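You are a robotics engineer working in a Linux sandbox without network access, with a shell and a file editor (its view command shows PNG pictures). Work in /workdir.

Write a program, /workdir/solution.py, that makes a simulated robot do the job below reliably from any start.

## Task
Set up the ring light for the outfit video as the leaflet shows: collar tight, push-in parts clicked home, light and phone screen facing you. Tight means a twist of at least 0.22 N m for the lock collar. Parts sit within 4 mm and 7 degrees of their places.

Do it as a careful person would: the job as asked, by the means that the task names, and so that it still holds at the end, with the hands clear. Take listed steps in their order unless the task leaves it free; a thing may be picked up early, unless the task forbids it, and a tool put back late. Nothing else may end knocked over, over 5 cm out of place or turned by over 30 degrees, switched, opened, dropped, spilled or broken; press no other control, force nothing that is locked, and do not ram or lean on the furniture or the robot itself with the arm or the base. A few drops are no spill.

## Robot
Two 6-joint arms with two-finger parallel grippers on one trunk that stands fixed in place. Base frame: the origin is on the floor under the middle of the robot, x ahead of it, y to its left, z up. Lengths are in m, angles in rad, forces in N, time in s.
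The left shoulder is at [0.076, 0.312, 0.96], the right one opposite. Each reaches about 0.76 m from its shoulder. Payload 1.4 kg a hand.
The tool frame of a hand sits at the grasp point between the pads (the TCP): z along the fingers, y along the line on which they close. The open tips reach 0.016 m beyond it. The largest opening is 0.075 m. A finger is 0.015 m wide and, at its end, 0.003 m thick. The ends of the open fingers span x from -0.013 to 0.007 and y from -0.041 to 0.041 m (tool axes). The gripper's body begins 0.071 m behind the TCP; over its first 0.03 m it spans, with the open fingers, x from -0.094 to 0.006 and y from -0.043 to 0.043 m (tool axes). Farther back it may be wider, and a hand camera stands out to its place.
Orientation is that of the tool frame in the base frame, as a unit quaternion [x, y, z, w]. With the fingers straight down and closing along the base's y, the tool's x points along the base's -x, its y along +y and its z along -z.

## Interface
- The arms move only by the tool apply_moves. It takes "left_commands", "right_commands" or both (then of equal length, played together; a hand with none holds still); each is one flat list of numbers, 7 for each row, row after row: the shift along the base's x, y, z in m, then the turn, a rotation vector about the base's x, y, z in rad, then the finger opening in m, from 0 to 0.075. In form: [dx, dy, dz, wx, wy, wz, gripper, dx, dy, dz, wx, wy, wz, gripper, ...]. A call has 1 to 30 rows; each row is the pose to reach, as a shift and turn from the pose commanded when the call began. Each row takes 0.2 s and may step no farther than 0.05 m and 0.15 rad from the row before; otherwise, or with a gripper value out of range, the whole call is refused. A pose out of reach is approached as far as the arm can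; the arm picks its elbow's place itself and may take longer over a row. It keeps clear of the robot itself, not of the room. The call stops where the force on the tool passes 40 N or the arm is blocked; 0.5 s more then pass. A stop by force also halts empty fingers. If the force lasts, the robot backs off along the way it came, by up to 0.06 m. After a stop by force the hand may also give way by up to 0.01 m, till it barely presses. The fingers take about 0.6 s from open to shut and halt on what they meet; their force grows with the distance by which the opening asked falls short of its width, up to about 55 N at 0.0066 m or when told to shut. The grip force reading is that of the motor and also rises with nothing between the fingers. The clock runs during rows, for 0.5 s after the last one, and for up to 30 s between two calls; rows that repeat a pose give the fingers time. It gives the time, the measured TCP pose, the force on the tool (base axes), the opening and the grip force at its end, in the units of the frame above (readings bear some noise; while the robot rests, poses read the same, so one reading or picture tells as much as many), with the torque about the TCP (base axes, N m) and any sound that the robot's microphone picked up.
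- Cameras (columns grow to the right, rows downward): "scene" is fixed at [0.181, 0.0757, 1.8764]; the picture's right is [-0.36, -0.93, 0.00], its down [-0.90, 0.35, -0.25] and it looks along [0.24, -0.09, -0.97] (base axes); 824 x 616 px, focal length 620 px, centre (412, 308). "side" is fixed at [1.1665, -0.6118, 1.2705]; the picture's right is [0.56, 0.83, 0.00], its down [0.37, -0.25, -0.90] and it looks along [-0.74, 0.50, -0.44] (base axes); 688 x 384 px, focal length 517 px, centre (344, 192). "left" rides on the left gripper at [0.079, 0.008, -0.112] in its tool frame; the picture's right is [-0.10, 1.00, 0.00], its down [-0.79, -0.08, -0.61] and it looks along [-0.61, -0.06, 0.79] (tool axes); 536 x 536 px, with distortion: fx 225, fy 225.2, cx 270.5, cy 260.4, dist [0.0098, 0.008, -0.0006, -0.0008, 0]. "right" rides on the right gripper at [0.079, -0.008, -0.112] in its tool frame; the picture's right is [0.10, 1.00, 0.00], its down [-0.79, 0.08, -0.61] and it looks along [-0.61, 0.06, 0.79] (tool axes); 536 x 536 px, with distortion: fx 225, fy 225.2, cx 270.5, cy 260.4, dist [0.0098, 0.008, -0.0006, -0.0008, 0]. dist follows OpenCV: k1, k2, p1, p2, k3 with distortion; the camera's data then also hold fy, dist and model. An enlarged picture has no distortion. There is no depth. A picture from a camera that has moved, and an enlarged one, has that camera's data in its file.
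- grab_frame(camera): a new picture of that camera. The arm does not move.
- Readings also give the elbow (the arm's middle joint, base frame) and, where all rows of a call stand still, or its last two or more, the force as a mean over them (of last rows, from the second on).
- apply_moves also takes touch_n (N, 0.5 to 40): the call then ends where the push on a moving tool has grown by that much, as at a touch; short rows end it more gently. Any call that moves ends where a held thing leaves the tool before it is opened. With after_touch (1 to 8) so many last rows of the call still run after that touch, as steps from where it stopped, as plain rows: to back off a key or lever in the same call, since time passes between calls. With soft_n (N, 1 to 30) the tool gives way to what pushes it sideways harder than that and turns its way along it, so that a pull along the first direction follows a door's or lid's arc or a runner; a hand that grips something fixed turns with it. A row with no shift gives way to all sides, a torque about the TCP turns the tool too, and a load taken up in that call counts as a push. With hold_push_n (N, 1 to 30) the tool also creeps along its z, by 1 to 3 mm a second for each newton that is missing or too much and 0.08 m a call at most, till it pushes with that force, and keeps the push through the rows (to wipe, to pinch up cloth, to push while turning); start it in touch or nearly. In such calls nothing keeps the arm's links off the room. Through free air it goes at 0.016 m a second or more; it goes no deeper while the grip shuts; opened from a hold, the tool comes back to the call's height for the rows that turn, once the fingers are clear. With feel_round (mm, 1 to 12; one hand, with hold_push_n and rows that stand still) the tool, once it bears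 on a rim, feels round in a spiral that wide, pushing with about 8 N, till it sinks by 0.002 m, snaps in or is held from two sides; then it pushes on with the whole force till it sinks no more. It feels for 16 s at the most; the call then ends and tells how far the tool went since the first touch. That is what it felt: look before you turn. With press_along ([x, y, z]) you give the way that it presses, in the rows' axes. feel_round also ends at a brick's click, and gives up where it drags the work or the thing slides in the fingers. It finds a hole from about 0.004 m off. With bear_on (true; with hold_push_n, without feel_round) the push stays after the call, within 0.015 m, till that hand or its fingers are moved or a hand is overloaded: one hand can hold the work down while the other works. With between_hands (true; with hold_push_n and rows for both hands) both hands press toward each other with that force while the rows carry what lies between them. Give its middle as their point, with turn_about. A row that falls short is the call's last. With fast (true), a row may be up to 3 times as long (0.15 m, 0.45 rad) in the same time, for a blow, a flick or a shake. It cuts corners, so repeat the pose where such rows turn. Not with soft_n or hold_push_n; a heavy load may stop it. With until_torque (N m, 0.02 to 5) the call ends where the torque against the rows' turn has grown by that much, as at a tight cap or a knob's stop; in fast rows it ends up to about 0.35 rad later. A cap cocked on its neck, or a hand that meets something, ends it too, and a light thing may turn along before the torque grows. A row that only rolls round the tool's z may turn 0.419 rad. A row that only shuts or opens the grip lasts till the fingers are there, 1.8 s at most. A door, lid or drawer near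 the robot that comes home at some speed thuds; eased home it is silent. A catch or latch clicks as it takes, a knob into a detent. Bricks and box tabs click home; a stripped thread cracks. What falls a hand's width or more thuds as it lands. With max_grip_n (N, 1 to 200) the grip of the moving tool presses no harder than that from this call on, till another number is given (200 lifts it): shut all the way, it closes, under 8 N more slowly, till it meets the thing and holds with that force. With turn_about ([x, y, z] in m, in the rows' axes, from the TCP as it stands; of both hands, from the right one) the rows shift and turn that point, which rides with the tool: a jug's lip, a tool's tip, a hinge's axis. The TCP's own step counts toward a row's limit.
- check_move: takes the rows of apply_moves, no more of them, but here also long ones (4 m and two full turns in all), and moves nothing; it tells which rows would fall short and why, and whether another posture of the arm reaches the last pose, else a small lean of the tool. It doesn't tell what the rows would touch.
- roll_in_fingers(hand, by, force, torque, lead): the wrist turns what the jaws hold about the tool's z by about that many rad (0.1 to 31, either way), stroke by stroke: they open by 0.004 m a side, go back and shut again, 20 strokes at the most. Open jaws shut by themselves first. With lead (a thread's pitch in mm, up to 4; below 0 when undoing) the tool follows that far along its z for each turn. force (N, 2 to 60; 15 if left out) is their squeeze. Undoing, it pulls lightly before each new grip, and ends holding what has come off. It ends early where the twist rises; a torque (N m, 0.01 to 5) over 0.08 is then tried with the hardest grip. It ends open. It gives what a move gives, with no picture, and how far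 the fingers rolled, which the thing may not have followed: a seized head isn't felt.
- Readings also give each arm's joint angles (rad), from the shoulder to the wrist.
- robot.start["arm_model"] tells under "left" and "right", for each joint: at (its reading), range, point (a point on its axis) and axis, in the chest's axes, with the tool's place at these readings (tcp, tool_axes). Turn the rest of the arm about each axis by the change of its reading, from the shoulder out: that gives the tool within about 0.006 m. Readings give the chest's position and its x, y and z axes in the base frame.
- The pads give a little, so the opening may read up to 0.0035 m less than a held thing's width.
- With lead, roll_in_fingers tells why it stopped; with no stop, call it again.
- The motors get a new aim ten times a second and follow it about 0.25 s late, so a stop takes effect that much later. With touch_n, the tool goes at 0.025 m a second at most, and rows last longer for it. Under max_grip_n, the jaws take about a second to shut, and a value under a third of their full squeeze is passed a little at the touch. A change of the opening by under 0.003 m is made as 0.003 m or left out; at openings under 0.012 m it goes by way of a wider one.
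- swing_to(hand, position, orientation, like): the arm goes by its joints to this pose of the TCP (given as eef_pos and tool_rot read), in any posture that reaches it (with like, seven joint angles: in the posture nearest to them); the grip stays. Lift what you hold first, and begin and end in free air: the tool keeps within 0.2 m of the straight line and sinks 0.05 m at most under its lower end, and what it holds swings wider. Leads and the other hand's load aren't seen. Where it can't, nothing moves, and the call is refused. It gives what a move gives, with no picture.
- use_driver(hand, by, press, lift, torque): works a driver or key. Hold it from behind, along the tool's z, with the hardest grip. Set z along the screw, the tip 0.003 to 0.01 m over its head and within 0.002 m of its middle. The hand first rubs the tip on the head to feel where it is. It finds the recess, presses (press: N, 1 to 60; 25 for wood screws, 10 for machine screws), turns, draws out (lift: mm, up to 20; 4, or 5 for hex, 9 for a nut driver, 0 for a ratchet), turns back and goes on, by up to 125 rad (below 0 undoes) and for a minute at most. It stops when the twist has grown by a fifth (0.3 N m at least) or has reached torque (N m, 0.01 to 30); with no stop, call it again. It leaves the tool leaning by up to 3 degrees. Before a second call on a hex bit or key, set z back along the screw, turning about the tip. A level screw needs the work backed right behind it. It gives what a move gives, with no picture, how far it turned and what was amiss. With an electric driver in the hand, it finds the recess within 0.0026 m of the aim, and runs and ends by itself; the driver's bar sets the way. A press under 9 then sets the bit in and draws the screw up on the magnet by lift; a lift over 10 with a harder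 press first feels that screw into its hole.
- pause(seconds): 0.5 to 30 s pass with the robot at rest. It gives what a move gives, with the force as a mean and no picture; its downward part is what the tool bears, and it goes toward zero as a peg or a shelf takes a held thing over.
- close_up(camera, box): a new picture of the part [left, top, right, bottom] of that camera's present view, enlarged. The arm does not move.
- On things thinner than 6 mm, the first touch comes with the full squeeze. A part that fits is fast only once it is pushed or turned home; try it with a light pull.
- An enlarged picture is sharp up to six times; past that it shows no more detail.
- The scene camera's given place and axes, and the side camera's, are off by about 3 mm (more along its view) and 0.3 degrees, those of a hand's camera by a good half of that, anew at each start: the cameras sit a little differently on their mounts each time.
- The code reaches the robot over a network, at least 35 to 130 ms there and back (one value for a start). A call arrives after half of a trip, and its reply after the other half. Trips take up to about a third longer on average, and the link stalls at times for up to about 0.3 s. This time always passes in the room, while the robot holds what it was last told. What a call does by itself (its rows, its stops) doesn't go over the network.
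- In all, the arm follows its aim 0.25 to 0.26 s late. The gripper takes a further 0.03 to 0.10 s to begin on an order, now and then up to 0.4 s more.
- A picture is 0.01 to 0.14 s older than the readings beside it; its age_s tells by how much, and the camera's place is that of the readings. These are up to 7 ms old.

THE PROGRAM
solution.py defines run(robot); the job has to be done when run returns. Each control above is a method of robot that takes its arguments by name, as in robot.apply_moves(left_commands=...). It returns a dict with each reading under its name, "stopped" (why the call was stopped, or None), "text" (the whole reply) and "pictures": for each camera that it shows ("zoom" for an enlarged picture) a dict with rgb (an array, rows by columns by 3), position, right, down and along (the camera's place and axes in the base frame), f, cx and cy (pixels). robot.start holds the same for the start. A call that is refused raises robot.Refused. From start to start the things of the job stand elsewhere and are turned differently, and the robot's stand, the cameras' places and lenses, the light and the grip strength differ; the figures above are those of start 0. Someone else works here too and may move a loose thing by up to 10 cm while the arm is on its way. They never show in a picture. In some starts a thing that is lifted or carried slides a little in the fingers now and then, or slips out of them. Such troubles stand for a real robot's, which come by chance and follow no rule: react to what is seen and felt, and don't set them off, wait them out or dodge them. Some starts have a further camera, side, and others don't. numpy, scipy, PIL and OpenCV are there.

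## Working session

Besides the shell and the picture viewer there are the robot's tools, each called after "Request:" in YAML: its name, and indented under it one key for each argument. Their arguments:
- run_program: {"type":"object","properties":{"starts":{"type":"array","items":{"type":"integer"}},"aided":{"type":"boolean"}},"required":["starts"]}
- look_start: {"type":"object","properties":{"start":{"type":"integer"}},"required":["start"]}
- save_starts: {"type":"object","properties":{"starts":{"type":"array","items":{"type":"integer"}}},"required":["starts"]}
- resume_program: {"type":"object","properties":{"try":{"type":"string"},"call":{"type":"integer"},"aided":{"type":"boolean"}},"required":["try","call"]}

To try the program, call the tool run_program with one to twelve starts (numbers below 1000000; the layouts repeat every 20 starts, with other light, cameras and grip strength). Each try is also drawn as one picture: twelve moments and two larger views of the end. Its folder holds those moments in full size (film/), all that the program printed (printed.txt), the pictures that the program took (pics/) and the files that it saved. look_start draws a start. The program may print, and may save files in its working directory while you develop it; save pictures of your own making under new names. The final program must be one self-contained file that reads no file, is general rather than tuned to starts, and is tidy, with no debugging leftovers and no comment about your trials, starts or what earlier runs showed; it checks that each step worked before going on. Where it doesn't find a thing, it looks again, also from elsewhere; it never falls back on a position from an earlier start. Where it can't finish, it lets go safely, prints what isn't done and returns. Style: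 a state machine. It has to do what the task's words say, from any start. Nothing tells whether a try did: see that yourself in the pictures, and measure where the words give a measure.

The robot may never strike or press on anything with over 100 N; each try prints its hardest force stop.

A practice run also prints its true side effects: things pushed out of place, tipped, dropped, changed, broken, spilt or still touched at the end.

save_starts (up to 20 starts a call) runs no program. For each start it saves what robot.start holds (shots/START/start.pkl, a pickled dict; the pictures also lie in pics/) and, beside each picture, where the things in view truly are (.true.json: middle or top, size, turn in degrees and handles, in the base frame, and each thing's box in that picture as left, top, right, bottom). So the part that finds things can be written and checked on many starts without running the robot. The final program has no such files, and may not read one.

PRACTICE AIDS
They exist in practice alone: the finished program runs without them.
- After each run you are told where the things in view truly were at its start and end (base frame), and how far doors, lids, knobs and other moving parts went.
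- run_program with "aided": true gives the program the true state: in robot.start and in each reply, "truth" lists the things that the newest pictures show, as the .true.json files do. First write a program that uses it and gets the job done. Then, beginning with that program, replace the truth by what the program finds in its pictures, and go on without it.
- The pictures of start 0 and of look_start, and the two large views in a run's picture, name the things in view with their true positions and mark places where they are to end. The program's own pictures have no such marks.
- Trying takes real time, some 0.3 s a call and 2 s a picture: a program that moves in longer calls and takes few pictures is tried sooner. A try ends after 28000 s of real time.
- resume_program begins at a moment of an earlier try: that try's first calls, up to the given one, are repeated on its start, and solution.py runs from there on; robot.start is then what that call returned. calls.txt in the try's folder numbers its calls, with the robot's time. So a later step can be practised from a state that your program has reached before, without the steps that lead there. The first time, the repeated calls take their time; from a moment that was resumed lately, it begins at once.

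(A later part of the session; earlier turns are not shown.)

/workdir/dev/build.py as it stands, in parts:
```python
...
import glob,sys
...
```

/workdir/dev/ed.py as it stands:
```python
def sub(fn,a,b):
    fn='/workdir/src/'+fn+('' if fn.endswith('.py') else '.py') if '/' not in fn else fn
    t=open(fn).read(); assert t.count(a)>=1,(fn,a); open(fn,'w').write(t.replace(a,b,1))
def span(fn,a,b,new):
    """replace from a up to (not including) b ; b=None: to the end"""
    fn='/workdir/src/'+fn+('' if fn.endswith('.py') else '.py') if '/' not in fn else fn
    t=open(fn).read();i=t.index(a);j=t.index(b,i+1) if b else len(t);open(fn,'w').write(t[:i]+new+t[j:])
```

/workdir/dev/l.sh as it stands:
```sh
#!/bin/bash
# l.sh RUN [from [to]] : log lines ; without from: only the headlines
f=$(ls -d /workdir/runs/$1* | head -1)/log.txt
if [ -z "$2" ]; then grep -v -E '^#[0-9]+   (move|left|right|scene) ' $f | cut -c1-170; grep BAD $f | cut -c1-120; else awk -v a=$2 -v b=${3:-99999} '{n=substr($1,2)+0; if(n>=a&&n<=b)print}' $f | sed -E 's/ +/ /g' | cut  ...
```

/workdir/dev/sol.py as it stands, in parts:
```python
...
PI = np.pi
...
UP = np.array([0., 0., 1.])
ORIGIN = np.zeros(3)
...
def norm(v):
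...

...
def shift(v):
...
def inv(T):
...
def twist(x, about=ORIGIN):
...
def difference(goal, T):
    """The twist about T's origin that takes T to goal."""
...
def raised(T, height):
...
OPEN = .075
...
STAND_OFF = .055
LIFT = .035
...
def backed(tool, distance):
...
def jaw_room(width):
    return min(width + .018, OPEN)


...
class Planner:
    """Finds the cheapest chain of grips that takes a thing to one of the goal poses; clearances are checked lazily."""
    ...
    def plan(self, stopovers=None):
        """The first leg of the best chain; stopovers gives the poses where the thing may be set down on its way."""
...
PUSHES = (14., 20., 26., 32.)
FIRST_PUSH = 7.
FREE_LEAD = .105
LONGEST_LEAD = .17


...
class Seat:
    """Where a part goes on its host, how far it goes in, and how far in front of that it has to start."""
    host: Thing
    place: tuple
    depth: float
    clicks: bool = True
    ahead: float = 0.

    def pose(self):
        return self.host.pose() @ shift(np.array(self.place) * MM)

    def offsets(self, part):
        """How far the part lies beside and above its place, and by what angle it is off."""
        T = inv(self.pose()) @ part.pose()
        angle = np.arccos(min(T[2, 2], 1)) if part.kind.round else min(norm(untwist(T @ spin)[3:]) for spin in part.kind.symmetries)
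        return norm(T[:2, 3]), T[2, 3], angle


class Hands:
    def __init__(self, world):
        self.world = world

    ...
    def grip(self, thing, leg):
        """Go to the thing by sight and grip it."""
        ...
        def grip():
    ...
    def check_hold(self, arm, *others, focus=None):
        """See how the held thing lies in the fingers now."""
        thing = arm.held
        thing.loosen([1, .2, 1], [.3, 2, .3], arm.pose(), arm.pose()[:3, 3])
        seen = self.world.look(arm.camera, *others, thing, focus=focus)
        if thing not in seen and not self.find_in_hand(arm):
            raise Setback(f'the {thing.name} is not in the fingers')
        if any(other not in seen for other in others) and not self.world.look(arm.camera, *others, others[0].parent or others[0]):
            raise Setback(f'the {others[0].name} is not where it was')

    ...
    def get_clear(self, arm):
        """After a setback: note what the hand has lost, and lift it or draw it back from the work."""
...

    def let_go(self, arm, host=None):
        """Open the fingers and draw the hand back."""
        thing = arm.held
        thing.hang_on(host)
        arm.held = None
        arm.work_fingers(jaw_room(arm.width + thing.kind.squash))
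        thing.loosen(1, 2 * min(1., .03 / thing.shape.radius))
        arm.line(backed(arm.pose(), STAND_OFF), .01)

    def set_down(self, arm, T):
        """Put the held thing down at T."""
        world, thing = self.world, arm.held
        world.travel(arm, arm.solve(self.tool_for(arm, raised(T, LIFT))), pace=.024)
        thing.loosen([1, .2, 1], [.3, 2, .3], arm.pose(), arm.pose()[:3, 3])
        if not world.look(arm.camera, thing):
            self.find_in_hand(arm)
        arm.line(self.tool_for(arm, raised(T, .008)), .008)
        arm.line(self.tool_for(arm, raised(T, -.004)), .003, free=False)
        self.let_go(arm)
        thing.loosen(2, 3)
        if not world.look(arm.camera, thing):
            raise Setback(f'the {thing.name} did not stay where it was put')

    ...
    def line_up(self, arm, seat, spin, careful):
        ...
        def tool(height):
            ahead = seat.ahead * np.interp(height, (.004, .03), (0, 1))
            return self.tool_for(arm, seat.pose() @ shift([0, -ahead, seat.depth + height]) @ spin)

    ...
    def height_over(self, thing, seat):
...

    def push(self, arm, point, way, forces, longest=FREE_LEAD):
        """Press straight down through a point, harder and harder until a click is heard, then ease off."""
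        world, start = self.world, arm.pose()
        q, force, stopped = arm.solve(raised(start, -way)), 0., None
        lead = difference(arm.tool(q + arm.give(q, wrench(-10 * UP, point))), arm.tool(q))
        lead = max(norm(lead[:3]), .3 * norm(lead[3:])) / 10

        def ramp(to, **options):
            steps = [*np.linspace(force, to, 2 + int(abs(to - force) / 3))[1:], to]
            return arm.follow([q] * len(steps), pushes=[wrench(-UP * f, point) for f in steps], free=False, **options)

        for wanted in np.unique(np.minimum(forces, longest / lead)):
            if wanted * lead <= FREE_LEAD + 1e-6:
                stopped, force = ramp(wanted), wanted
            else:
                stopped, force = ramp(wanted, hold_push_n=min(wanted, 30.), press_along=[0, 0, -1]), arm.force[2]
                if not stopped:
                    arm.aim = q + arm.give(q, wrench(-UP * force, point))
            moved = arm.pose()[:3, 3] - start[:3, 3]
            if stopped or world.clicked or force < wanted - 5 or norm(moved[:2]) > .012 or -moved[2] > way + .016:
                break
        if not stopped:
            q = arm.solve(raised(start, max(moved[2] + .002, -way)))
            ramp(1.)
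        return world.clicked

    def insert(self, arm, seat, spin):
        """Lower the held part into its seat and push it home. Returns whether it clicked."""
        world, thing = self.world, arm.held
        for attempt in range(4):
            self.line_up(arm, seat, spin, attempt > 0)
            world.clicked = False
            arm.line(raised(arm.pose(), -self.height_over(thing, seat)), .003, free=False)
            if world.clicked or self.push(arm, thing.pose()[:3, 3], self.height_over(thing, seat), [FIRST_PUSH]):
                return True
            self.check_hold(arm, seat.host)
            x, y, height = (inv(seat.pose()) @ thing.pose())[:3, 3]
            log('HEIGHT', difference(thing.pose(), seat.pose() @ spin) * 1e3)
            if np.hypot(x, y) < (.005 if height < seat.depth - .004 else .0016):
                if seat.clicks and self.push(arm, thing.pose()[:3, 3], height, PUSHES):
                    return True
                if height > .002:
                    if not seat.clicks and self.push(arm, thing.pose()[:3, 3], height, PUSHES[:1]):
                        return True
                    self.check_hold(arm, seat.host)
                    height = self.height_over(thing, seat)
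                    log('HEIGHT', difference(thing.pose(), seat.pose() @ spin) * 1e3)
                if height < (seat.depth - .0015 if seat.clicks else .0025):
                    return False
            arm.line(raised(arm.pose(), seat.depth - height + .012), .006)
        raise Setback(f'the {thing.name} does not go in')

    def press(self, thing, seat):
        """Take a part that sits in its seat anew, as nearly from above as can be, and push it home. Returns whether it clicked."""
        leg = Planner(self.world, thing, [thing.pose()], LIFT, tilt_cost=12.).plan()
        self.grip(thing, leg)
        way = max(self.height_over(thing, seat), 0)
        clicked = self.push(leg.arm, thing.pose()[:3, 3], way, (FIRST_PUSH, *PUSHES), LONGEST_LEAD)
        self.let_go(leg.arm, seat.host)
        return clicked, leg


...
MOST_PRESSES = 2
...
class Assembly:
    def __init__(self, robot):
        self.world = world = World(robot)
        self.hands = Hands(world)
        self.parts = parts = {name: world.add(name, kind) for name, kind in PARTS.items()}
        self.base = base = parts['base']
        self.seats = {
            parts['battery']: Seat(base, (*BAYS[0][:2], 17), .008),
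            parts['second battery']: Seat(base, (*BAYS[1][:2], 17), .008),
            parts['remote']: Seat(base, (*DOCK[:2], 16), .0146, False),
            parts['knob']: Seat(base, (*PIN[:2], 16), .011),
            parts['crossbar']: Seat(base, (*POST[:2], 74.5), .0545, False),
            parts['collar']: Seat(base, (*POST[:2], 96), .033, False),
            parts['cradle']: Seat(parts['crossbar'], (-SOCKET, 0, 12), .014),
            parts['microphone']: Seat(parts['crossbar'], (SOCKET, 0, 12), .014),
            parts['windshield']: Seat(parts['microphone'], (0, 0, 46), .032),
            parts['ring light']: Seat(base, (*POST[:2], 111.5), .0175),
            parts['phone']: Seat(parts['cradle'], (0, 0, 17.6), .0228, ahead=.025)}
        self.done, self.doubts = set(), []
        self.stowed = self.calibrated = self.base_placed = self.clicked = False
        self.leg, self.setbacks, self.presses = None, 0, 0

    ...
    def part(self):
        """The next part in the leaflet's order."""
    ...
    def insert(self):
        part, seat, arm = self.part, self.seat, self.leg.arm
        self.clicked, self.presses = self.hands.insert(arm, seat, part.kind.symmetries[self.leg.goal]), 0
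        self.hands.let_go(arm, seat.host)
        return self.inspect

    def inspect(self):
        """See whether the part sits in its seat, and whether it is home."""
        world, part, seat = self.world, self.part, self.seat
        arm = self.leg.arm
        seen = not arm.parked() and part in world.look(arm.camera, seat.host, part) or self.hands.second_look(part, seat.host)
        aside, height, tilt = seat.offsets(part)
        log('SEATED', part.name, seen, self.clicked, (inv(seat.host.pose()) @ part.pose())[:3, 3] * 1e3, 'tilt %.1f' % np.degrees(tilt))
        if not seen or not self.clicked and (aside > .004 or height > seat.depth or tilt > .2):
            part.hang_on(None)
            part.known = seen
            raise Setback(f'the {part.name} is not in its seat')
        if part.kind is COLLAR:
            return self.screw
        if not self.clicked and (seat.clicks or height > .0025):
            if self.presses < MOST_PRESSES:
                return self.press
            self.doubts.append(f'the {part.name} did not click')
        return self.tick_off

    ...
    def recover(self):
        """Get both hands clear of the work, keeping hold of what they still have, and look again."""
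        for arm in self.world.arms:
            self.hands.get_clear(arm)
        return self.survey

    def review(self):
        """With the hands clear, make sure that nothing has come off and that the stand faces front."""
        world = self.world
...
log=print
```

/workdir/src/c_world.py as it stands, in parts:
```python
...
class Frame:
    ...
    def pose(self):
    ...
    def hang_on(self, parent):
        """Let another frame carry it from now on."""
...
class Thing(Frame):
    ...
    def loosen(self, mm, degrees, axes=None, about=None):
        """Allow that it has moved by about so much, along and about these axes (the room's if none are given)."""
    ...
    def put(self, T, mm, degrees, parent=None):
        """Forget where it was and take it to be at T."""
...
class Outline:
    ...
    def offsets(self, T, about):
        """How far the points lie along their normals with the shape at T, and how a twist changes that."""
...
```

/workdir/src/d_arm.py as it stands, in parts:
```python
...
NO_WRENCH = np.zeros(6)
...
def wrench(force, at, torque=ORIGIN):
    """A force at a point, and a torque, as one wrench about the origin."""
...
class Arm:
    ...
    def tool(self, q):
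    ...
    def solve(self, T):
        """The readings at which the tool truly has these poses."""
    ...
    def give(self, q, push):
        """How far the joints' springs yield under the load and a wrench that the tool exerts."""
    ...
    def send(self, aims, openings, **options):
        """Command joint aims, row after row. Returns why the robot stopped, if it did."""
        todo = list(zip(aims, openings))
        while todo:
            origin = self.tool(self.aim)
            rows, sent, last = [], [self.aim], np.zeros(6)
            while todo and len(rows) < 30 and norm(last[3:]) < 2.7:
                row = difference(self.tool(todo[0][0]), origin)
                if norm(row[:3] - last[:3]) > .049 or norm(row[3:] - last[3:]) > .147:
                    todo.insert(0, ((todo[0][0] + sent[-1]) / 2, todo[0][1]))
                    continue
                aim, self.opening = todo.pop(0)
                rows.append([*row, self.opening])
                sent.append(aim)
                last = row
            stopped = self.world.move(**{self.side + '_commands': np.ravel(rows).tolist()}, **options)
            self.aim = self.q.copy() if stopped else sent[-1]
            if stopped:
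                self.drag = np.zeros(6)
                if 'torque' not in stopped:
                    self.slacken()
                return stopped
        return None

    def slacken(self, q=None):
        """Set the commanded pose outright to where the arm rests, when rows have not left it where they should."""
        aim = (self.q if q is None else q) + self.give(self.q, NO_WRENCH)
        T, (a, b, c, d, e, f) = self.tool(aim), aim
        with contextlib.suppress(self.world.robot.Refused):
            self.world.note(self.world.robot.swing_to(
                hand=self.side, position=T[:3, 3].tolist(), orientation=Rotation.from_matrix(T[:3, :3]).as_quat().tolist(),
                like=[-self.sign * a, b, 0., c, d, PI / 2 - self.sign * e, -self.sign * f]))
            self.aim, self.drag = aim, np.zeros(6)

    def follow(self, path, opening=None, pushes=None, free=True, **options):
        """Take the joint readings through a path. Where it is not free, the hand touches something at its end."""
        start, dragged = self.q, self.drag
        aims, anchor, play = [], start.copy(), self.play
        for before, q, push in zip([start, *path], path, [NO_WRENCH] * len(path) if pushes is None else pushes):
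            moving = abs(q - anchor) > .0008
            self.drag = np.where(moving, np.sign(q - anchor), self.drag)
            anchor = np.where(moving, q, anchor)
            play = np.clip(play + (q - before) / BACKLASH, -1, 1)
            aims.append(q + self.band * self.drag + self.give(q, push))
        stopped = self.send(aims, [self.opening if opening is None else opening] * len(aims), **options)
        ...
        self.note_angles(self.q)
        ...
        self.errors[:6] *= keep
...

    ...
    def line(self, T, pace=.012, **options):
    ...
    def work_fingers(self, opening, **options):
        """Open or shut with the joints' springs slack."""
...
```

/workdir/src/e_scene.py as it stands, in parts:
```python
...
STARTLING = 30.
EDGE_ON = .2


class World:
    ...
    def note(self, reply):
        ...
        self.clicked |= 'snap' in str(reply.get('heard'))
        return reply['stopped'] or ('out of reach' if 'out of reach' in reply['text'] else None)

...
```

Request:
resume_program:
  try: "027_start21"
  call: 699
  aided: true

```text
start 21: the program ran to its end; ended at 1262 s after 41 calls; force stops 0; side effects: none; picture: runs/034_start21/film.png
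truly, at the start (base frame, m): light stand base middle [0.469, -0.177, 0.793], turned 172.0 degrees; shutter remote middle [0.732, -0.355, 0.727], turned 121.0 degrees; crossbar middle [0.317, 0.194, 0.737], turned 91.0 degrees; phone middle [0.479, 0.232, 0.8], turned -89.0 degrees; battery pack middle [0.351, -0.491, 0.742], turned -118.0 degrees; battery pack middle [0.361, -0.422, 0.742], turned -5.0 degrees; dimmer knob middle [0.515, -0.319, 0.738], turned -176.0 degrees; lock collar middle [0.554, -0.497, 0.737], turned -78.0 degrees; ring light middle [0.6, 0.189, 0.82], turned -89.0 degrees; phone cradle middle [0.481, 0.102, 0.768], turned -89.0 degrees; microphone middle [0.501, -0.54, 0.74], turned 142.0 degrees; microphone windshield middle [0.373, -0.34, 0.747], turned 131.0 degrees; beige felt board middle [0.503, -0.113, 0.731], turned -89.0 degrees
truly, at the end (base frame, m): light stand base middle [0.427, -0.12, 0.793], turned -89.0 degrees; shutter remote middle [0.392, -0.218, 0.771], turned -89.0 degrees; crossbar middle [0.473, -0.12, 0.817], turned -88.0 degrees; phone middle [0.468, 0.015, 0.905], turned -88.0 degrees; battery pack middle [0.391, -0.097, 0.759], turned 92.0 degrees; battery pack middle [0.389, -0.029, 0.759], turned 91.0 degrees; dimmer knob middle [0.392, -0.163, 0.755], turned 174.0 degrees; lock collar middle [0.472, -0.119, 0.824], turned -66.0 degrees; ring light middle [0.472, -0.119, 0.932], turned -89.0 degrees; phone cradle middle [0.468, 0.015, 0.855], turned -88.0 degrees; microphone middle [0.477, -0.255, 0.855], turned 148.0 degrees; microphone windshield middle [0.477, -0.255, 0.885], turned -94.0 degrees; beige felt board middle [0.501, -0.109, 0.731], turned -89.0 degrees; floral shorts middle [0.459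, 0.469, 0.754], its own corners (two of the hem, then the upper outer ends) [[0.449, 0.423, 0.721], [0.578, 0.432, 0.721], [0.578, 0.536, 0.725], [0.429, 0.562, 0.722]], the middle of its top edge [0.535, 0.489, 0.721], 18% lying open
```

```bash
cd /workdir/dev; echo "99 3" > stop.txt; grep -E 'GO|TRUE|SAYS|let_go' -A0 ../runs/034_start21/log.txt | grep -v '^--'| sed -e 's/np.float64//g' | cut -c1-260; grep swing_to ../runs/034_start21/raw.txt | head -1 | cut -c1-1500
```

```text
#706 TRUE [('shutter remote', [0.392, -0.218, 0.771], 0), ('phone', [0.467, 0.014, 0.905], 0), ('phone cradle', [0.468, 0.015, 0.855], 0)] EST [-0.04 -2.25 -0.24  4.79 -6.48 34.22]
#707 GO slack F [ 5.9 -2.9  2.2] moved [ 0.51 -0.07  0.52 -4.85 -2.66  2.73] t 1217.6
#708 GO slack F [-4.5  2.  -3.5] moved [ 0.19  0.52 -0.49 -0.96 -0.01  3.37] t 1218.4
#709 GO ([5, 10, 15, 20], {}, None) F [-2.   2.2 18. ] moved [-1.1   1.13 -5.4   9.58 15.06  0.02] t 1219.9
#710 GO ([20, 20, 20, 20, 20, 20], {'hold_push_n': 25.0, 'press_along': [0, 0, -1]}, None) F [ 1.1 -0.5 23.4] moved [-0.74  2.1  -8.    6.7   6.96  3.03] t 1221.8
#711 GO slack F [-3.   2.9 -3.5] moved [-0.3   0.38 -0.3  -4.91 -3.98  2.1 ] t 1222.6
#712 GO ([0, 0, 0], {}, None) F [-0.5  0.7  0.5] moved [ 0.4   0.53 -0.47 -4.06 -2.71  3.07] t 1223.8
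#713 SAYS ['stopped in row 9 (left hand): the arm was blocked; the commanded pose is now the measured one']
#714 GO ([5, 10, 15, 20, 25, 30, 36, 40, 40, 40], {}, 'stopped in row 9 (left hand): the arm was blocked; the commanded pose is now the measured one') F [-0.3  0.  -0.4] moved [0.94 0.4  0.24 1.02 7.65 1.87] t 1226.9
#715 GO ([0, 0, 0], {}, None) F [ 5.6 -2.9  0.8] moved [ 1.17 -0.25  1.36 -2.85 -5.05  2.05] t 1228.1
#716 TRUE [('shutter remote', [0.392, -0.218, 0.771], 0), ('phone', [0.468, 0.015, 0.905], 0), ('phone cradle', [0.468, 0.015, 0.855], 0)] EST [ 0.91 -0.66  0.26  8.79 -8.74 36.58]
#718   move left 8 line let_go at [460.  41. 998.] short [-0.3 -0.3  3.1] 0.2deg F [-1.  0. -0.] w26.0
#719 TRUE [('shutter remote', [0.392, -0.218, 0.771], 0), ('phone', [0.468, 0.015, 0.905], 0), ('phone cradle', [0.468, 0.015, 0.855], 0)] EST [ 1.09 -0.3   0.34 11.13 -5.22 37.13]
#730 TRUE [('shutter remote', [0.392, -0.218, 0.771], 0), ('phone', [0.468, 0.015, 0.905], 0), ('phone cradle', [0.468, 0.015, 0.855], 0)] EST [ 0.66  0.73 -2.    6.85  0.01  1.21]
#731 GO slack F [-0.6  0.  -0.6] moved [-0.38 -0.06 -0.03 -0.85  0.77  0.28] t 1252.6
#732 GO slack F [-0.6 -0.1 -0.8] moved [-0.38 -0.06 -0.03 -0.85  0.77  0.28] t 1253.4
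#733 GO ([5, 10, 15, 20], {}, None) F [ 0.8 -0.9 24. ] moved [-6.98  0.   -5.55 -2.21 25.94  4.66] t 1254.8
#735 GO ([24, 28, 32], {}, 'out of reach') F [-0.8 -0.7  2.1] moved [-0.82  0.19 -0.51 -3.33  1.9   1.36] t 1256.7
#736 GO ([0, 0, 0], {}, None) F [-0.8  1.   0.2] moved [-0.77  0.02 -0.54 -1.1   2.56  0.83] t 1258.0
#737 TRUE [('shutter remote', [0.392, -0.218, 0.771], 0), ('phone', [0.468, 0.015, 0.905], 0), ('phone cradle', [0.468, 0.015, 0.855], 0)] EST [ 0.67  0.76 -2.08  5.38  0.89  5.38]
#739   move right 8 line let_go at [ 356. -222.  840.] short [-0.4 -0.9 -0.7] 0.5deg F [ 2.  1. -1.] w49.1
#740 TRUE [('shutter remote', [0.392, -0.218, 0.771], 0), ('phone', [0.468, 0.015, 0.905], 0), ('phone cradle', [0.468, 0.015, 0.855], 0)] EST [ 0.76  0.65 -2.12  2.62 -5.18  2.3 ]
#707 swing_to clock: 1217.6 | left_eef_pos: [0.4664, 0.0061, 0.9636] | left_tool_rot: [0.665, 0.693, -0.173, 0.219] | left_ft_force: [5.9, -2.9, 2.2] | left_ft_torque: [0.18, 0.05, -0.01] | left_width: 0.008 | left_grasp_force: 50.9 | left_joint angles: [0.552, 0.679, 0.0, 1.011, 1.068, 1.143, -0.895] | left_elbow: [0.2179, 0.203, 1.1649] | right_eef_pos: [0.1387, -0.4733, 1.1034] | right_tool_rot: [0.526, 0.81, -0.14, 0.218] | right_ft_force: [0.3, 0.8, -0.4] | right_ft_torque: [-0.02, -0.02, 0.01] | right_width: 0.0587 | right_grasp_force: 0.0 | right_joint angles: [-1.143, -0.48, 0.0, 1.707, 1.391, 1.574, 0.009] | right_elbow: [0.0181, -0.2069, 1.1939] | stops so far: 2
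```

```bash
cd /workdir/dev; cat > /tmp/e.py <<'E'
from ed import *
sub('d_arm','''            self.aim = self.q.copy() if stopped else sent[-1]
            if stopped:
                self.drag = np.zeros(6)
                if 'torque' not in stopped:
                    self.slacken()
                return stopped
        return None
''','''            self.aim = self.q.copy() if stopped else sent[-1]
            if stopped:
                self.slacken()
                return stopped
        return None
''')
span('d_arm','    def slacken','    def follow','''    def slacken(self, q=None):
        """Command outright the pose at which the arm rests (or that of q): stops and contacts leave the command unsure."""
        aim = (self.q if q is None else q) + self.give(self.q, NO_WRENCH)
        T, (a, b, c, d, e, f) = self.tool(aim), aim.tolist()
        self.drag, self.in_step = np.zeros(6), False
        with contextlib.suppress(self.world.robot.Refused):
            self.world.note(self.world.robot.swing_to(
                hand=self.side, position=T[:3, 3].tolist(), orientation=Rotation.from_matrix(T[:3, :3]).as_quat().tolist(),
                like=[-self.sign * a, b, 0., c, d, PI / 2 - self.sign * e, -self.sign * f]))
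            self.aim = aim
            return
        log('SWING REFUSED')

''')
sub('e_scene',"('out of reach' if 'out of reach' in reply['text'] else None)","(OUT_OF_REACH if OUT_OF_REACH in reply['text'] else None)")
sub('e_scene',"EDGE_ON = .2\n","EDGE_ON = .2\nOUT_OF_REACH = 'out of reach'\n")
sub('h_work','''FREE_LEAD = .105
LONGEST_LEAD = .17
''','''LONGEST_LEAD = .105
BACK_LEAN = .06
''')
sub('h_work','''    """Where a part goes on its host, how far it goes in, and how far in front of that it has to start."""
    host: Thing
    place: tuple
    depth: float
    clicks: bool = True
    ahead: float = 0.
''','''    """Where a part goes on its host and how far it goes in. Without a click, it is home within the slack of that."""
    host: Thing
    place: tuple
    depth: float
    clicks: bool = True
    slack: float = .0025
    backrest: bool = False
''')
sub('h_work','''        return norm(T[:2, 3]), T[2, 3], angle
''','''        return norm(T[:2, 3]), T[2, 3], angle

    def lean(self, part):
        """How far the part leans toward the back."""
        return self.pose()[:3, 1] @ part.pose()[:3, 2]
''')
sub('h_work',"ahead = seat.ahead * np.interp(height, (.004, .03), (0, 1))","ahead = seat.backrest * np.interp(height, (.004, .03), (0, .025))")
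sub('h_work','''        thing = arm.held
        thing.hang_on(host)
        arm.held = None
        arm.work_fingers''','''        thing = arm.held
        thing.hang_on(host)
        arm.held = None
        arm.slacken()
        arm.work_fingers''')
sub('h_work','''    def set_down(self, arm, T):''','''    def leave_in(self, arm, seat):
        """Let go of a seated part. One that is loose before a backrest is tipped onto that, or it might topple forward."""
        if seat.backrest:
            T = seat.pose()
            tip = twist(np.r_[ORIGIN, T[:3, 0] * (seat.lean(arm.held) - BACK_LEAN)], T[:3, 3])
            arm.line(tip @ arm.pose(), .003, free=False)
        self.let_go(arm, seat.host)

    def set_down(self, arm, T):''')
span('h_work','    def push(self','    def insert(self','''    def push(self, arm, point, way, forces, may_creep=False):
        """Press straight down through a point, harder and harder until a click is heard, then ease off.

        The force comes from a command that leads the hand. Where it may lead no farther, the robot can creep on by itself.
        """
        world, start = self.world, arm.pose()
        q, force = arm.solve(raised(start, -way)), 0.
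        per_newton = arm.give(q, wrench(-UP, point)) - arm.give(q, NO_WRENCH)
        lead = difference(arm.tool(q + per_newton), arm.tool(q))
        most = LONGEST_LEAD / max(norm(lead[:3]), .3 * norm(lead[3:]))
        arm.slacken()
        for wanted in forces:
            led, creeps = min(wanted, most), may_creep and wanted > most
            steps = [*np.linspace(force, led, 2 + int((led - force) / 3))[1:]] + [led] * (8 if creeps else 1)
            options = {'hold_push_n': min(wanted, 30.), 'press_along': [0, 0, -1]} if creeps else {}
            arm.drag = np.sign(per_newton)
            stopped = arm.follow([q] * len(steps), pushes=[wrench(-UP * f, point) for f in steps], free=False, **options)
            force, most = (0., .6 * led) if stopped else (led, most)
            moved = arm.pose()[:3, 3] - start[:3, 3]
            if world.clicked or norm(moved[:2]) > .012 or -moved[2] > way + .016 or wanted >= most and not may_creep:
                break
        arm.slacken(arm.solve(raised(start, max(moved[2] + .002, -way))))
        return world.clicked

''')
sub('h_work',"                if height > .002:\n","                if height > seat.slack - .0005:\n")
sub('h_work',"if seat.clicks else .0025):","if seat.clicks else seat.slack):")
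sub('h_work','''        clicked = self.push(leg.arm, thing.pose()[:3, 3], way, (FIRST_PUSH, *PUSHES), LONGEST_LEAD)
        self.let_go(leg.arm, seat.host)
''','''        clicked = self.push(leg.arm, thing.pose()[:3, 3], way, (FIRST_PUSH, *PUSHES)[:None if seat.clicks else 2], True)
        self.leave_in(leg.arm, seat)
''')
sub('k_job',".0228, ahead=.025)",".0228, False, .007, True)")
sub('k_job',"        self.hands.let_go(arm, seat.host)\n        return self.inspect","        self.hands.leave_in(arm, seat)\n        return self.inspect")
sub('k_job','''        if not self.clicked and (seat.clicks or height > .0025):
            if self.presses < MOST_PRESSES:
                return self.press
            self.doubts.append(f'the {part.name} did not click')
''','''        if not self.clicked and (seat.clicks or height > seat.slack) or seat.backrest and seat.lean(part) < -.05:
            if self.presses < MOST_PRESSES:
                return self.press
            self.doubts.append(f'the {part.name} ' + ('did not click' if seat.clicks else 'does not sit well'))
''')
sub('f_plan',"    return min(width + .018, OPEN)","    return min(width + (.018 if width > .01 else .028), OPEN)")
E
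PYTHONPATH=. python /tmp/e.py
cat > over.py <<'E'
def experiment(A):
    w=A.world;p=A.part
    for s in A.seats.values(): s.slack=.0025;s.backrest=False
    seat=A.seat;seat.clicks=False;seat.slack=.007;seat.backrest=True
    leg=Planner(w,p,[p.pose()],LIFT,tilt_cost=12.).plan();arm=leg.arm
    A.hands.grip(p,leg);T=seat.pose();before=p.pose()
    arm.line(twist(np.r_[ORIGIN, T[:3, 0] * .11], T[:3, 3])@arm.pose(),.003,free=False)
    p.put(before,1,.5);A.hands.let_go(arm,seat.host);A.leg=leg;A.presses=0
experiment(A);name='inspect'
E
python build.py x9 027_start21 699; grep -n "def put" -A12 ../src/c_world.py
```

```text
('/workdir/runs/027_start21/snap/r0699_inspect.pkl', 699)
123:    def put(self, T, mm, degrees, parent=None):
124-        """Forget where it was and take it to be at T."""
125-        self.parent, self.local, self.known = parent, inv(parent.pose()) @ T if parent else T, True
126-        self.state.renew(self.slot, np.zeros(6))
127-        self.loosen(mm, degrees)
128-
129-    def tie(self, other, T, mm, degrees, axes=None, about=None):
130-        """Take in that it lies at T, as far as these spreads go (inf: no word on that direction)."""
131-        A = np.kron(np.eye(2), np.eye(3) if axes is None else axes[:3, :3])
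132-        A = A / np.r_[np.ones(3) * mm * MM, np.ones(3) * np.radians(degrees)]
133-        self.state.learn(self, other, T, self.middle() if about is None else about, A @ A.T)
134-
135-
```

Request:
resume_program:
  try: "027_start21"
  call: 699
  aided: true

```text
start 21: the program ran to its end; ended at 1255 s after 35 calls; force stops 0; side effects: rl phone is still touched; picture: runs/035_start21/film.png
truly, at the start (base frame, m): light stand base middle [0.469, -0.177, 0.793], turned 172.0 degrees; shutter remote middle [0.732, -0.355, 0.727], turned 121.0 degrees; crossbar middle [0.317, 0.194, 0.737], turned 91.0 degrees; phone middle [0.479, 0.232, 0.8], turned -89.0 degrees; battery pack middle [0.351, -0.491, 0.742], turned -118.0 degrees; battery pack middle [0.361, -0.422, 0.742], turned -5.0 degrees; dimmer knob middle [0.515, -0.319, 0.738], turned -176.0 degrees; lock collar middle [0.554, -0.497, 0.737], turned -78.0 degrees; ring light middle [0.6, 0.189, 0.82], turned -89.0 degrees; phone cradle middle [0.481, 0.102, 0.768], turned -89.0 degrees; microphone middle [0.501, -0.54, 0.74], turned 142.0 degrees; microphone windshield middle [0.373, -0.34, 0.747], turned 131.0 degrees; beige felt board middle [0.503, -0.113, 0.731], turned -89.0 degrees
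truly, at the end (base frame, m): light stand base middle [0.427, -0.12, 0.793], turned -89.0 degrees; shutter remote middle [0.392, -0.218, 0.771], turned -89.0 degrees; crossbar middle [0.473, -0.12, 0.817], turned -88.0 degrees; phone middle [0.243, 0.459, 1.062], turned 42.0 degrees; battery pack middle [0.391, -0.097, 0.759], turned 92.0 degrees; battery pack middle [0.389, -0.029, 0.759], turned 91.0 degrees; dimmer knob middle [0.392, -0.163, 0.755], turned 174.0 degrees; lock collar middle [0.472, -0.119, 0.824], turned -66.0 degrees; ring light middle [0.472, -0.119, 0.932], turned -89.0 degrees; phone cradle middle [0.468, 0.015, 0.855], turned -88.0 degrees; microphone middle [0.477, -0.255, 0.855], turned 148.0 degrees; microphone windshield middle [0.477, -0.255, 0.885], turned -94.0 degrees; floral shorts middle [0.459, 0.469, 0.754], its own corners (two of the hem, then the upper outer ends) [[0.449, 0.423, 0.721], [0.578, 0.432, 0.721], [0.578, 0.536, 0.725], [0.429, 0.562, 0.722]], the middle of its top edge [0.535, 0.489, 0.721], 18% lying open
SETBACK #723 the left arm cannot reach there
SETBACK #728 no grip reaches the phone
SETBACK #731 no grip reaches the phone
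SETBACK #734 no grip reaches the phone
```

```bash
cd /workdir/dev; : > over.py; ./l.sh 035_start21 706 760 | cut -c1-170 | head -60
```

```text
#706 move left 2 settle grip at [461. 12. 954.] short [0.8 0.2 0.2] 0.3deg F [-2. 1. -1.] w36.0
#706 settle [ 0.71 0.48 1.05 -2.99 2.91 3.28] [1 0 0 0 1 1] [ 5.67 -0. 0. 0. 11.9 2.21]
#708 move left 15 line experiment at [451. 12. 955.] short [-2. 0.4 -1.4] 0.6deg F [ 6. -1. 0.] w8.0
#711 move left 8 line let_go at [444. 41. 999.] short [-0.4 -1.6 2.5] 0.5deg F [-1. 0. -2.] w36.0
#711 STATE inspect phone t 1226.6 wall 0
#712 left cradle ok q0.55 s1 n304 moved [ 0.4 -0.1 -0.1] 0.5deg err [-6.6 -1.5 -0.2] cpu0.2
#712 left phone ok q0.67 s7 n484 moved [-6.4 3. 3.2] 5.3deg err [-3.1 -3.2 -1.6] cpu0.5
#712 SEATED phone True False [ 0.96 -1.31 16.96] tilt 4.3
#712 STATE press phone t 1226.6 wall 1
#712 PLAN phone left legs 1 price 3.2 w 0.008 tilt 20 -> 20 cpu0.0
#713 move left 6 travel grip at [ 455. 31. 1008.] short [-0.7 1.6 -1. ] 0.5deg F [-6. 4. -4.] w36.0
#714 left phone ok q0.64 s4 n475 moved [0.3 2.1 3.5] 2.3deg err [-3.8 -3.8 -1.5] cpu0.5
#715 move left 5 line grip at [452. 20. 976.] short [ 1.1 -0.7 0. ] 0.4deg F [ 5. -3. 2.] w36.0
#716 left phone ok q0.63 s2 n463 moved [1. 1.9 1.8] 1.6deg err [-3.6 -4.1 -1.4] cpu0.5
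#717 move left 5 line grip at [453. 11. 954.] short [1.5 0.4 1.7] 0.2deg F [-4. 4. -2.] w36.0
#717 settle [ 1.41 0.47 1.44 2.34 -2.83 1.55] [0 0 1 0 1 0] [ 0. -0. -4.62 0. -6.81 0. ]
#718 move left 2 settle grip at [455. 12. 955.] short [-0.4 -0.4 -0.1] 0.1deg F [ 0. -0. -0.] w36.0
#718 settle [-0.19 -0.12 0.17 -0.4 4.78 -0.84] [0 0 0 0 0 1] [ 0. 0. 0. 0. 0. -2.03]
#721 move left 4 push press at [455. 12. 953.] short [ 0.8 -0. 2.8] 0.3deg F [-3. 3. 6.] w8.0 push [-0. -0. -7.]
#722 move left 4 push press at [454. 12. 952.] short [0.8 0.5 4.1] 0.7deg F [-1. 1. 14.] w8.0 push [ -0. -0. -14.]
#723 SETBACK the left arm cannot reach there in ['press', 'press', 'leave_in', 'line', 'straight']
#723 STATE recover phone t 1240.7 wall 19
#724 move left 8 line get_clear at [ 457. 11. 1004.] short [-1. 1.1 2.4] 0.1deg F [-5. 3. -5.] w8.0
#725 left phone ok q0.67 s0 n467 moved [0.3 2.4 1. ] 0.2deg err [-2.2 -4. -0.9] cpu0.5
#726 STATE survey phone t 1244.9 wall 24
#727 move left 28 travel park at [ 241. 455. 1117.] short [-0.2 -1. -4.2] 1.0deg F [2. 2. 1.] w8.0
#728 STATE carry_on phone t 1251.2 wall 31
#728 PLAN phone none cpu0.0
#728 SETBACK no grip reaches the phone in ['carry_on', 'put_away', '_p', 'plan']
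#728 STATE recover phone t 1251.2 wall 31
#729 left phone ok q0.70 s0 n472 moved [ 0.3 0.5 -0.3] 0.8deg err [1.9 0.1 2.2] cpu0.1
#730 STATE survey phone t 1253.0 wall 33
#731 STATE carry_on phone t 1253.0 wall 34
#731 PLAN phone none cpu0.0
#731 SETBACK no grip reaches the phone in ['carry_on', 'put_away', '_p', 'plan']
#731 STATE recover phone t 1253.0 wall 34
#732 left phone ok q0.70 s0 n472 moved [ 0.5 0.5 -0.3] 0.6deg err [1.9 0.2 2.2] cpu0.1
#733 STATE survey phone t 1254.7 wall 36
#734 STATE carry_on phone t 1254.7 wall 37
#734 PLAN phone none cpu0.0
#734 SETBACK no grip reaches the phone in ['carry_on', 'put_away', '_p', 'plan']
```

```bash
cd /workdir/dev; cat > /tmp/e.py <<'E'
from ed import *
span('h_work','    def let_go(self','    def set_down(self','''    def let_go(self, arm, seat=None):
        """Open the fingers and draw the hand back. What is loose before a backrest is nudged onto that, or it might topple."""
        thing, width = arm.held, arm.width
        thing.hang_on(seat and seat.host)
        arm.held = None
        arm.slacken()
        if seat and seat.backrest:
            T = seat.pose()
            way = (BACK_LEAN - seat.lean(thing)) * (arm.pose()[2, 3] - T[2, 3])
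            arm.work_fingers(width + .006)
            with contextlib.suppress(Setback):
                arm.line(shift(T[:3, 1] * (way + .003)) @ arm.pose(), .003, free=False)
            arm.slacken()
            thing.put(T, 1.5, 1.5, seat.host)
        arm.work_fingers(jaw_room(width + thing.kind.squash))
        thing.loosen(1, 2 * min(1., .03 / thing.shape.radius))
        arm.line(backed(arm.pose(), STAND_OFF), .01)

''')
sub('h_work',"self.leave_in(leg.arm, seat)","self.let_go(leg.arm, seat)")
sub('k_job',"self.hands.leave_in(arm, seat)","self.hands.let_go(arm, seat)")
sub('h_work','''    def lean(self, part):''','''    def holds(self, part):
        aside, height, tilt = self.offsets(part)
        return aside < .004 and height < self.depth - .0005 and tilt < .2

    def lean(self, part):''')
sub('k_job','''        aside, height, tilt = seat.offsets(part)
        log('SEATED', part.name, seen, self.clicked, (inv(seat.host.pose()) @ part.pose())[:3, 3] * 1e3, 'tilt %.1f' % np.degrees(tilt))
        if not seen or not self.clicked and (aside > .004 or height > seat.depth or tilt > .2):''','''        height = self.hands.height_over(part, seat)
        log('SEATED', part.name, seen, self.clicked, (inv(seat.host.pose()) @ part.pose())[:3, 3] * 1e3, 'tilt %.1f' % np.degrees(seat.offsets(part)[2]))
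        if not seen or not (self.clicked or seat.holds(part)):''')
sub('k_job','''        for arm in self.world.arms:
            self.hands.get_clear(arm)
        return self.survey''','''        for arm in self.world.arms:
            if self.part and arm.held is self.part and self.seat.holds(self.part):
                self.clicked = self.world.clicked
                self.hands.let_go(arm, self.seat)
            self.hands.get_clear(arm)
        return self.survey''')
E
PYTHONPATH=. python /tmp/e.py; grep -n "let_go" ../src/*; cat > over.py <<'E'
def experiment(A):
    w=A.world;p=A.part
    for s in A.seats.values(): s.slack=.0025;s.backrest=False
    seat=A.seat;seat.clicks=False;seat.slack=.007
    leg=Planner(w,p,[p.pose()],LIFT,tilt_cost=12.).plan();arm=leg.arm
    A.hands.grip(p,leg);T=seat.pose();before=p.pose()
    arm.line(twist(np.r_[ORIGIN, T[:3, 0] * .11], T[:3, 3])@arm.pose(),.003,free=False)
    p.put(before,1,.5);A.hands.let_go(arm,seat);A.leg=leg;A.presses=0;seat.backrest=True
experiment(A);name='inspect'
E
python build.py x9 027_start21 699; sed -n 1,135p ../src/c_world.py
```

```text
../src/h_work.py:140:    def let_go(self, arm, seat=None):
../src/h_work.py:167:        self.let_go(arm)
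../src/h_work.py:281:        self.let_go(leg.arm, seat)
../src/i_slide.py:163:    hands.let_go(arm)
../src/k_job.py:163:        self.hands.let_go(arm, seat)
../src/k_job.py:205:                self.hands.let_go(arm, self.seat)
('/workdir/runs/027_start21/snap/r0699_inspect.pkl', 699)
# ---------------------------------------------------------------------------------------------------------------------
# What is known: one Kalman filter over the arms' errors, the cameras' mounts and the things' poses

class Filter:
    def __init__(self):
        self.cov = np.zeros((0, 0))
        self.members = []

    def join(self, member, spread):
        start = len(self.cov)
        self.cov = np.pad(self.cov, (0, len(spread)))
        self.members.append(member)
        member.slot = slice(start, len(self.cov))
        self.renew(member.slot, spread)

    def renew(self, slot, spread, keep=0.):
        self.cov[slot] *= keep
        self.cov[:, slot] *= keep
        self.cov[slot, slot] += np.diag(np.square(spread)) * (1 - keep ** 2)

    def rows(self, node, other, about):
        """How the state moves node against other, as a twist about a point."""
        rows = np.zeros((6, len(self.cov)))
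        for frame, sign in ((node, 1), (other, -1)):
            while frame:
                rows[:, frame.slot] += sign * frame.twists()
                frame = frame.parent
        return adjoint(shift(-about)) @ rows

    def spread(self, node, other, about):
        rows = self.rows(node, other, about)
        return rows @ self.cov @ rows.T

    def learn(self, node, other, T, about, weight, pull=0.):
        """Take in that node was measured at T, given other's present pose, with this information on its twist."""
        before = other.pose() if other else np.eye(4)
        total = np.zeros(len(self.cov))
        for _ in range(3):
            moved = (other.pose() if other else np.eye(4)) @ inv(before)
            centre, back = apply(moved, about), np.kron(np.eye(2), moved[:3, :3].T)
            rows = back @ self.rows(node, other, centre)
            miss = back @ untwist(moved @ T @ inv(node.pose()), centre) + rows @ total
            gain = self.cov @ rows.T @ np.linalg.inv(np.eye(6) + weight @ rows @ self.cov @ rows.T)
            step = gain @ (pull + weight @ miss) - total
            total += step
            for member in self.members:
                member.correct(step[member.slot])
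        self.cov -= gain @ weight @ rows @ self.cov
        self.cov = (self.cov + self.cov.T) / 2


class Frame:
    """A pose that is carried by a parent (None: the room) and estimated."""

    def __init__(self, state, parent, local, spread):
        self.state, self.parent, self.local = state, parent, local
        state.join(self, spread)

    def pose(self):
        return self.parent.pose() @ self.local if self.parent else self.local

    def twists(self):
        return adjoint(self.pose())

    def correct(self, step):
        self.local = self.local @ twist(step)

    def hang_on(self, parent):
        """Let another frame carry it from now on."""
        T = self.pose()
        change = np.eye(len(self.state.cov))
        change[self.slot] = adjoint(inv(T)) @ self.state.rows(self, parent, ORIGIN)
        self.state.cov = change @ self.state.cov @ change.T
        self.parent, self.local = parent, inv(parent.pose()) @ T if parent else T


class Thing(Frame):
    known = examined = False
    bother = 0.

    def __init__(self, state, name, kind):
        super().__init__(state, None, np.eye(4), np.zeros(6))
        self.name, self.kind, self.shape = name, kind, kind.shape

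    def middle(self):
        return apply(self.pose(), self.shape.middle)

    def carrier(self):
        """The arm that holds it or what it sits on, if any."""
        frame = self.parent
        while isinstance(frame, Thing):
            frame = frame.parent
        return frame

    def rides_on(self, other):
        return self.parent is other or isinstance(self.parent, Thing) and self.parent.rides_on(other)

    def loosen(self, mm, degrees, axes=None, about=None):
        """Allow that it has moved by about so much, along and about these axes (the room's if none are given)."""
        frame = np.eye(4) if axes is None else axes.copy()
        frame[:3, 3] = self.middle() if about is None else about
        A = adjoint(inv(self.pose()) @ frame) * np.r_[np.ones(3) * mm * MM, np.ones(3) * np.radians(degrees)]
        self.state.cov[self.slot, self.slot] += A @ A.T

    def jolt(self, mm):
        """Allow that any point of it has moved by about so much."""
        self.loosen(mm, np.degrees(self.shape.sway(mm)), self.pose())

    def spin_toward(self, direction):
        """Choose a round thing's frame so that its x axis leans this way."""
        if self.kind.round:
            x, y = direction @ self.pose()[:3, :2]
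            spin = turn(2, np.arctan2(y, x))
            self.local = self.local @ spin
            self.state.cov[self.slot] = adjoint(spin.T) @ self.state.cov[self.slot]
            self.state.cov[:, self.slot] = self.state.cov[:, self.slot] @ adjoint(spin)

    def allow(self, move, about):
        """Allow that it has made about this move, a twist about a point."""
        local = adjoint(inv(self.pose()) @ shift(about)) @ move
        self.state.cov[self.slot, self.slot] += np.outer(local, local)

    def put(self, T, mm, degrees, parent=None):
        """Forget where it was and take it to be at T."""
        self.parent, self.local, self.known = parent, inv(parent.pose()) @ T if parent else T, True
        self.state.renew(self.slot, np.zeros(6))
        self.loosen(mm, degrees)

    def tie(self, other, T, mm, degrees, axes=None, about=None):
        """Take in that it lies at T, as far as these spreads go (inf: no word on that direction)."""
        A = np.kron(np.eye(2), np.eye(3) if axes is None else axes[:3, :3])
        A = A / np.r_[np.ones(3) * mm * MM, np.ones(3) * np.radians(degrees)]
        self.state.learn(self, other, T, self.middle() if about is None else about, A @ A.T)
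```

Request:
resume_program:
  try: "027_start21"
  call: 699
  aided: true

```text
start 21: the program ran to its end; ended at 1257 s after 43 calls; force stops 0; side effects: none; picture: runs/036_start21/film.png
truly, at the start (base frame, m): light stand base middle [0.469, -0.177, 0.793], turned 172.0 degrees; shutter remote middle [0.732, -0.355, 0.727], turned 121.0 degrees; crossbar middle [0.317, 0.194, 0.737], turned 91.0 degrees; phone middle [0.479, 0.232, 0.8], turned -89.0 degrees; battery pack middle [0.351, -0.491, 0.742], turned -118.0 degrees; battery pack middle [0.361, -0.422, 0.742], turned -5.0 degrees; dimmer knob middle [0.515, -0.319, 0.738], turned -176.0 degrees; lock collar middle [0.554, -0.497, 0.737], turned -78.0 degrees; ring light middle [0.6, 0.189, 0.82], turned -89.0 degrees; phone cradle middle [0.481, 0.102, 0.768], turned -89.0 degrees; microphone middle [0.501, -0.54, 0.74], turned 142.0 degrees; microphone windshield middle [0.373, -0.34, 0.747], turned 131.0 degrees; beige felt board middle [0.503, -0.113, 0.731], turned -89.0 degrees
truly, at the end (base frame, m): light stand base middle [0.427, -0.12, 0.793], turned -89.0 degrees; shutter remote middle [0.392, -0.218, 0.771], turned -89.0 degrees; crossbar middle [0.473, -0.12, 0.817], turned -88.0 degrees; phone middle [0.468, 0.014, 0.905], turned -88.0 degrees; battery pack middle [0.391, -0.097, 0.759], turned 92.0 degrees; battery pack middle [0.389, -0.029, 0.759], turned 91.0 degrees; dimmer knob middle [0.392, -0.163, 0.755], turned 174.0 degrees; lock collar middle [0.472, -0.119, 0.824], turned -66.0 degrees; ring light middle [0.472, -0.119, 0.932], turned -89.0 degrees; phone cradle middle [0.468, 0.015, 0.855], turned -88.0 degrees; microphone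 middle [0.477, -0.255, 0.855], turned 148.0 degrees; microphone windshield middle [0.477, -0.255, 0.885], turned -94.0 degrees; floral shorts middle [0.459, 0.469, 0.754], its own corners (two of the hem, then the upper outer ends) [[0.449, 0.423, 0.721], [0.578, 0.432, 0.721], [0.578, 0.536, 0.725], [0.429, 0.562, 0.722]], the middle of its top edge [0.535, 0.489, 0.721], 18% lying open
The stand is set up.
```

```bash
cd /workdir/dev; : > over.py; ./l.sh 036_start21 719 760 | cut -c1-170 | head -60
```

```text
#719 move left 4 push press at [454. 12. 950.] short [0.8 1.1 2.3] 0.5deg F [-2. 3. 5.] w8.0 push [-0. -0. -7.]
#720 move left 4 push press at [453. 13. 948.] short [ 1.6 -1.2 3.8] 0.3deg F [-1. -0. 11.] w8.0 push [ -0. -0. -14.]
#724 move left 10 line let_go at [471. 14. 951.] short [ 5.1 -0.9 2.1] 1.1deg F [-6. 2. -2.] w14.1
#727 move left 8 line let_go at [466. 33. 999.] short [ 0.5 -1.6 2.7] 0.3deg F [-6. 3. -2.] w36.0
#727 PRESSED False
#727 STATE inspect phone t 1247.6 wall 28
#728 left cradle ok q0.63 s2 n342 moved [ 1.1 -0. -0. ] 1.0deg err [-3.8 -1.4 -0.6] cpu0.2
#728 left phone ok q0.67 s5 n500 moved [0.1 3. 6.4] 0.5deg err [-3.5 -0.4 -0.7] cpu0.5
#728 SEATED phone True False [-0.2 0.1 17.8] tilt 0.4
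#729 STATE review t 1247.6 wall 31
#730 move left 26 travel park at [ 240. 453. 1119.] short [ 0.1 1.7 -5.9] 1.0deg F [ 2. -0. 2.] w36.0
#732 scene battery ok q0.77 s0 n600 moved [-0.3 -0.6 0. ] 0.8deg err [-4.8 -1.7 0.5] cpu0.1
#733 scene second battery ok q0.79 s0 n603 moved [-0.2 -0.1 0.1] 0.4deg err [-5.3 -1.7 0.3] cpu0.1
#734 scene remote ok q0.55 s0 n230 moved [-0.3 -0.6 0. ] 0.6deg err [-6.1 -2. 0.6] cpu0.2
#735 scene knob ok q0.73 s0 n171 moved [-0.1 -0.1 -0.2] 0.2deg err [-5.8 -1.5 -1. ] cpu0.0
#738 scene cradle ok q0.55 s1 n321 moved [-0.3 -0.9 -0.3] 0.5deg err [-4.2 -2.4 -0.8] cpu0.2
#740 scene windshield ok q0.72 s0 n165 moved [-0.3 0.6 0. ] 0.5deg err [-5.1 -1.6 -1.7] cpu0.1
#741 scene ring light ok q0.69 s0 n494 moved [-0.3 1.1 -0.2] 0.2deg err [-3.6 -2.6 -1.8] cpu0.1
#742 scene phone ok q0.54 s0 n493 moved [-0. -0.3 -0. ] 0.5deg err [-3.9 -1.7 -1.1] cpu0.4
#742 END wall 45
```

```bash
cd /workdir/dev
python build.py x9; cat stop.txt; free -m; df -h /workdir | tail -1
```

```text
99 3
               total        used        free      shared  buff/cache   available
Mem:            3984         350        3560          13         305        3634
Swap:              0           0           0
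/dev/vda        252G  4.1G   78G   6% /
```

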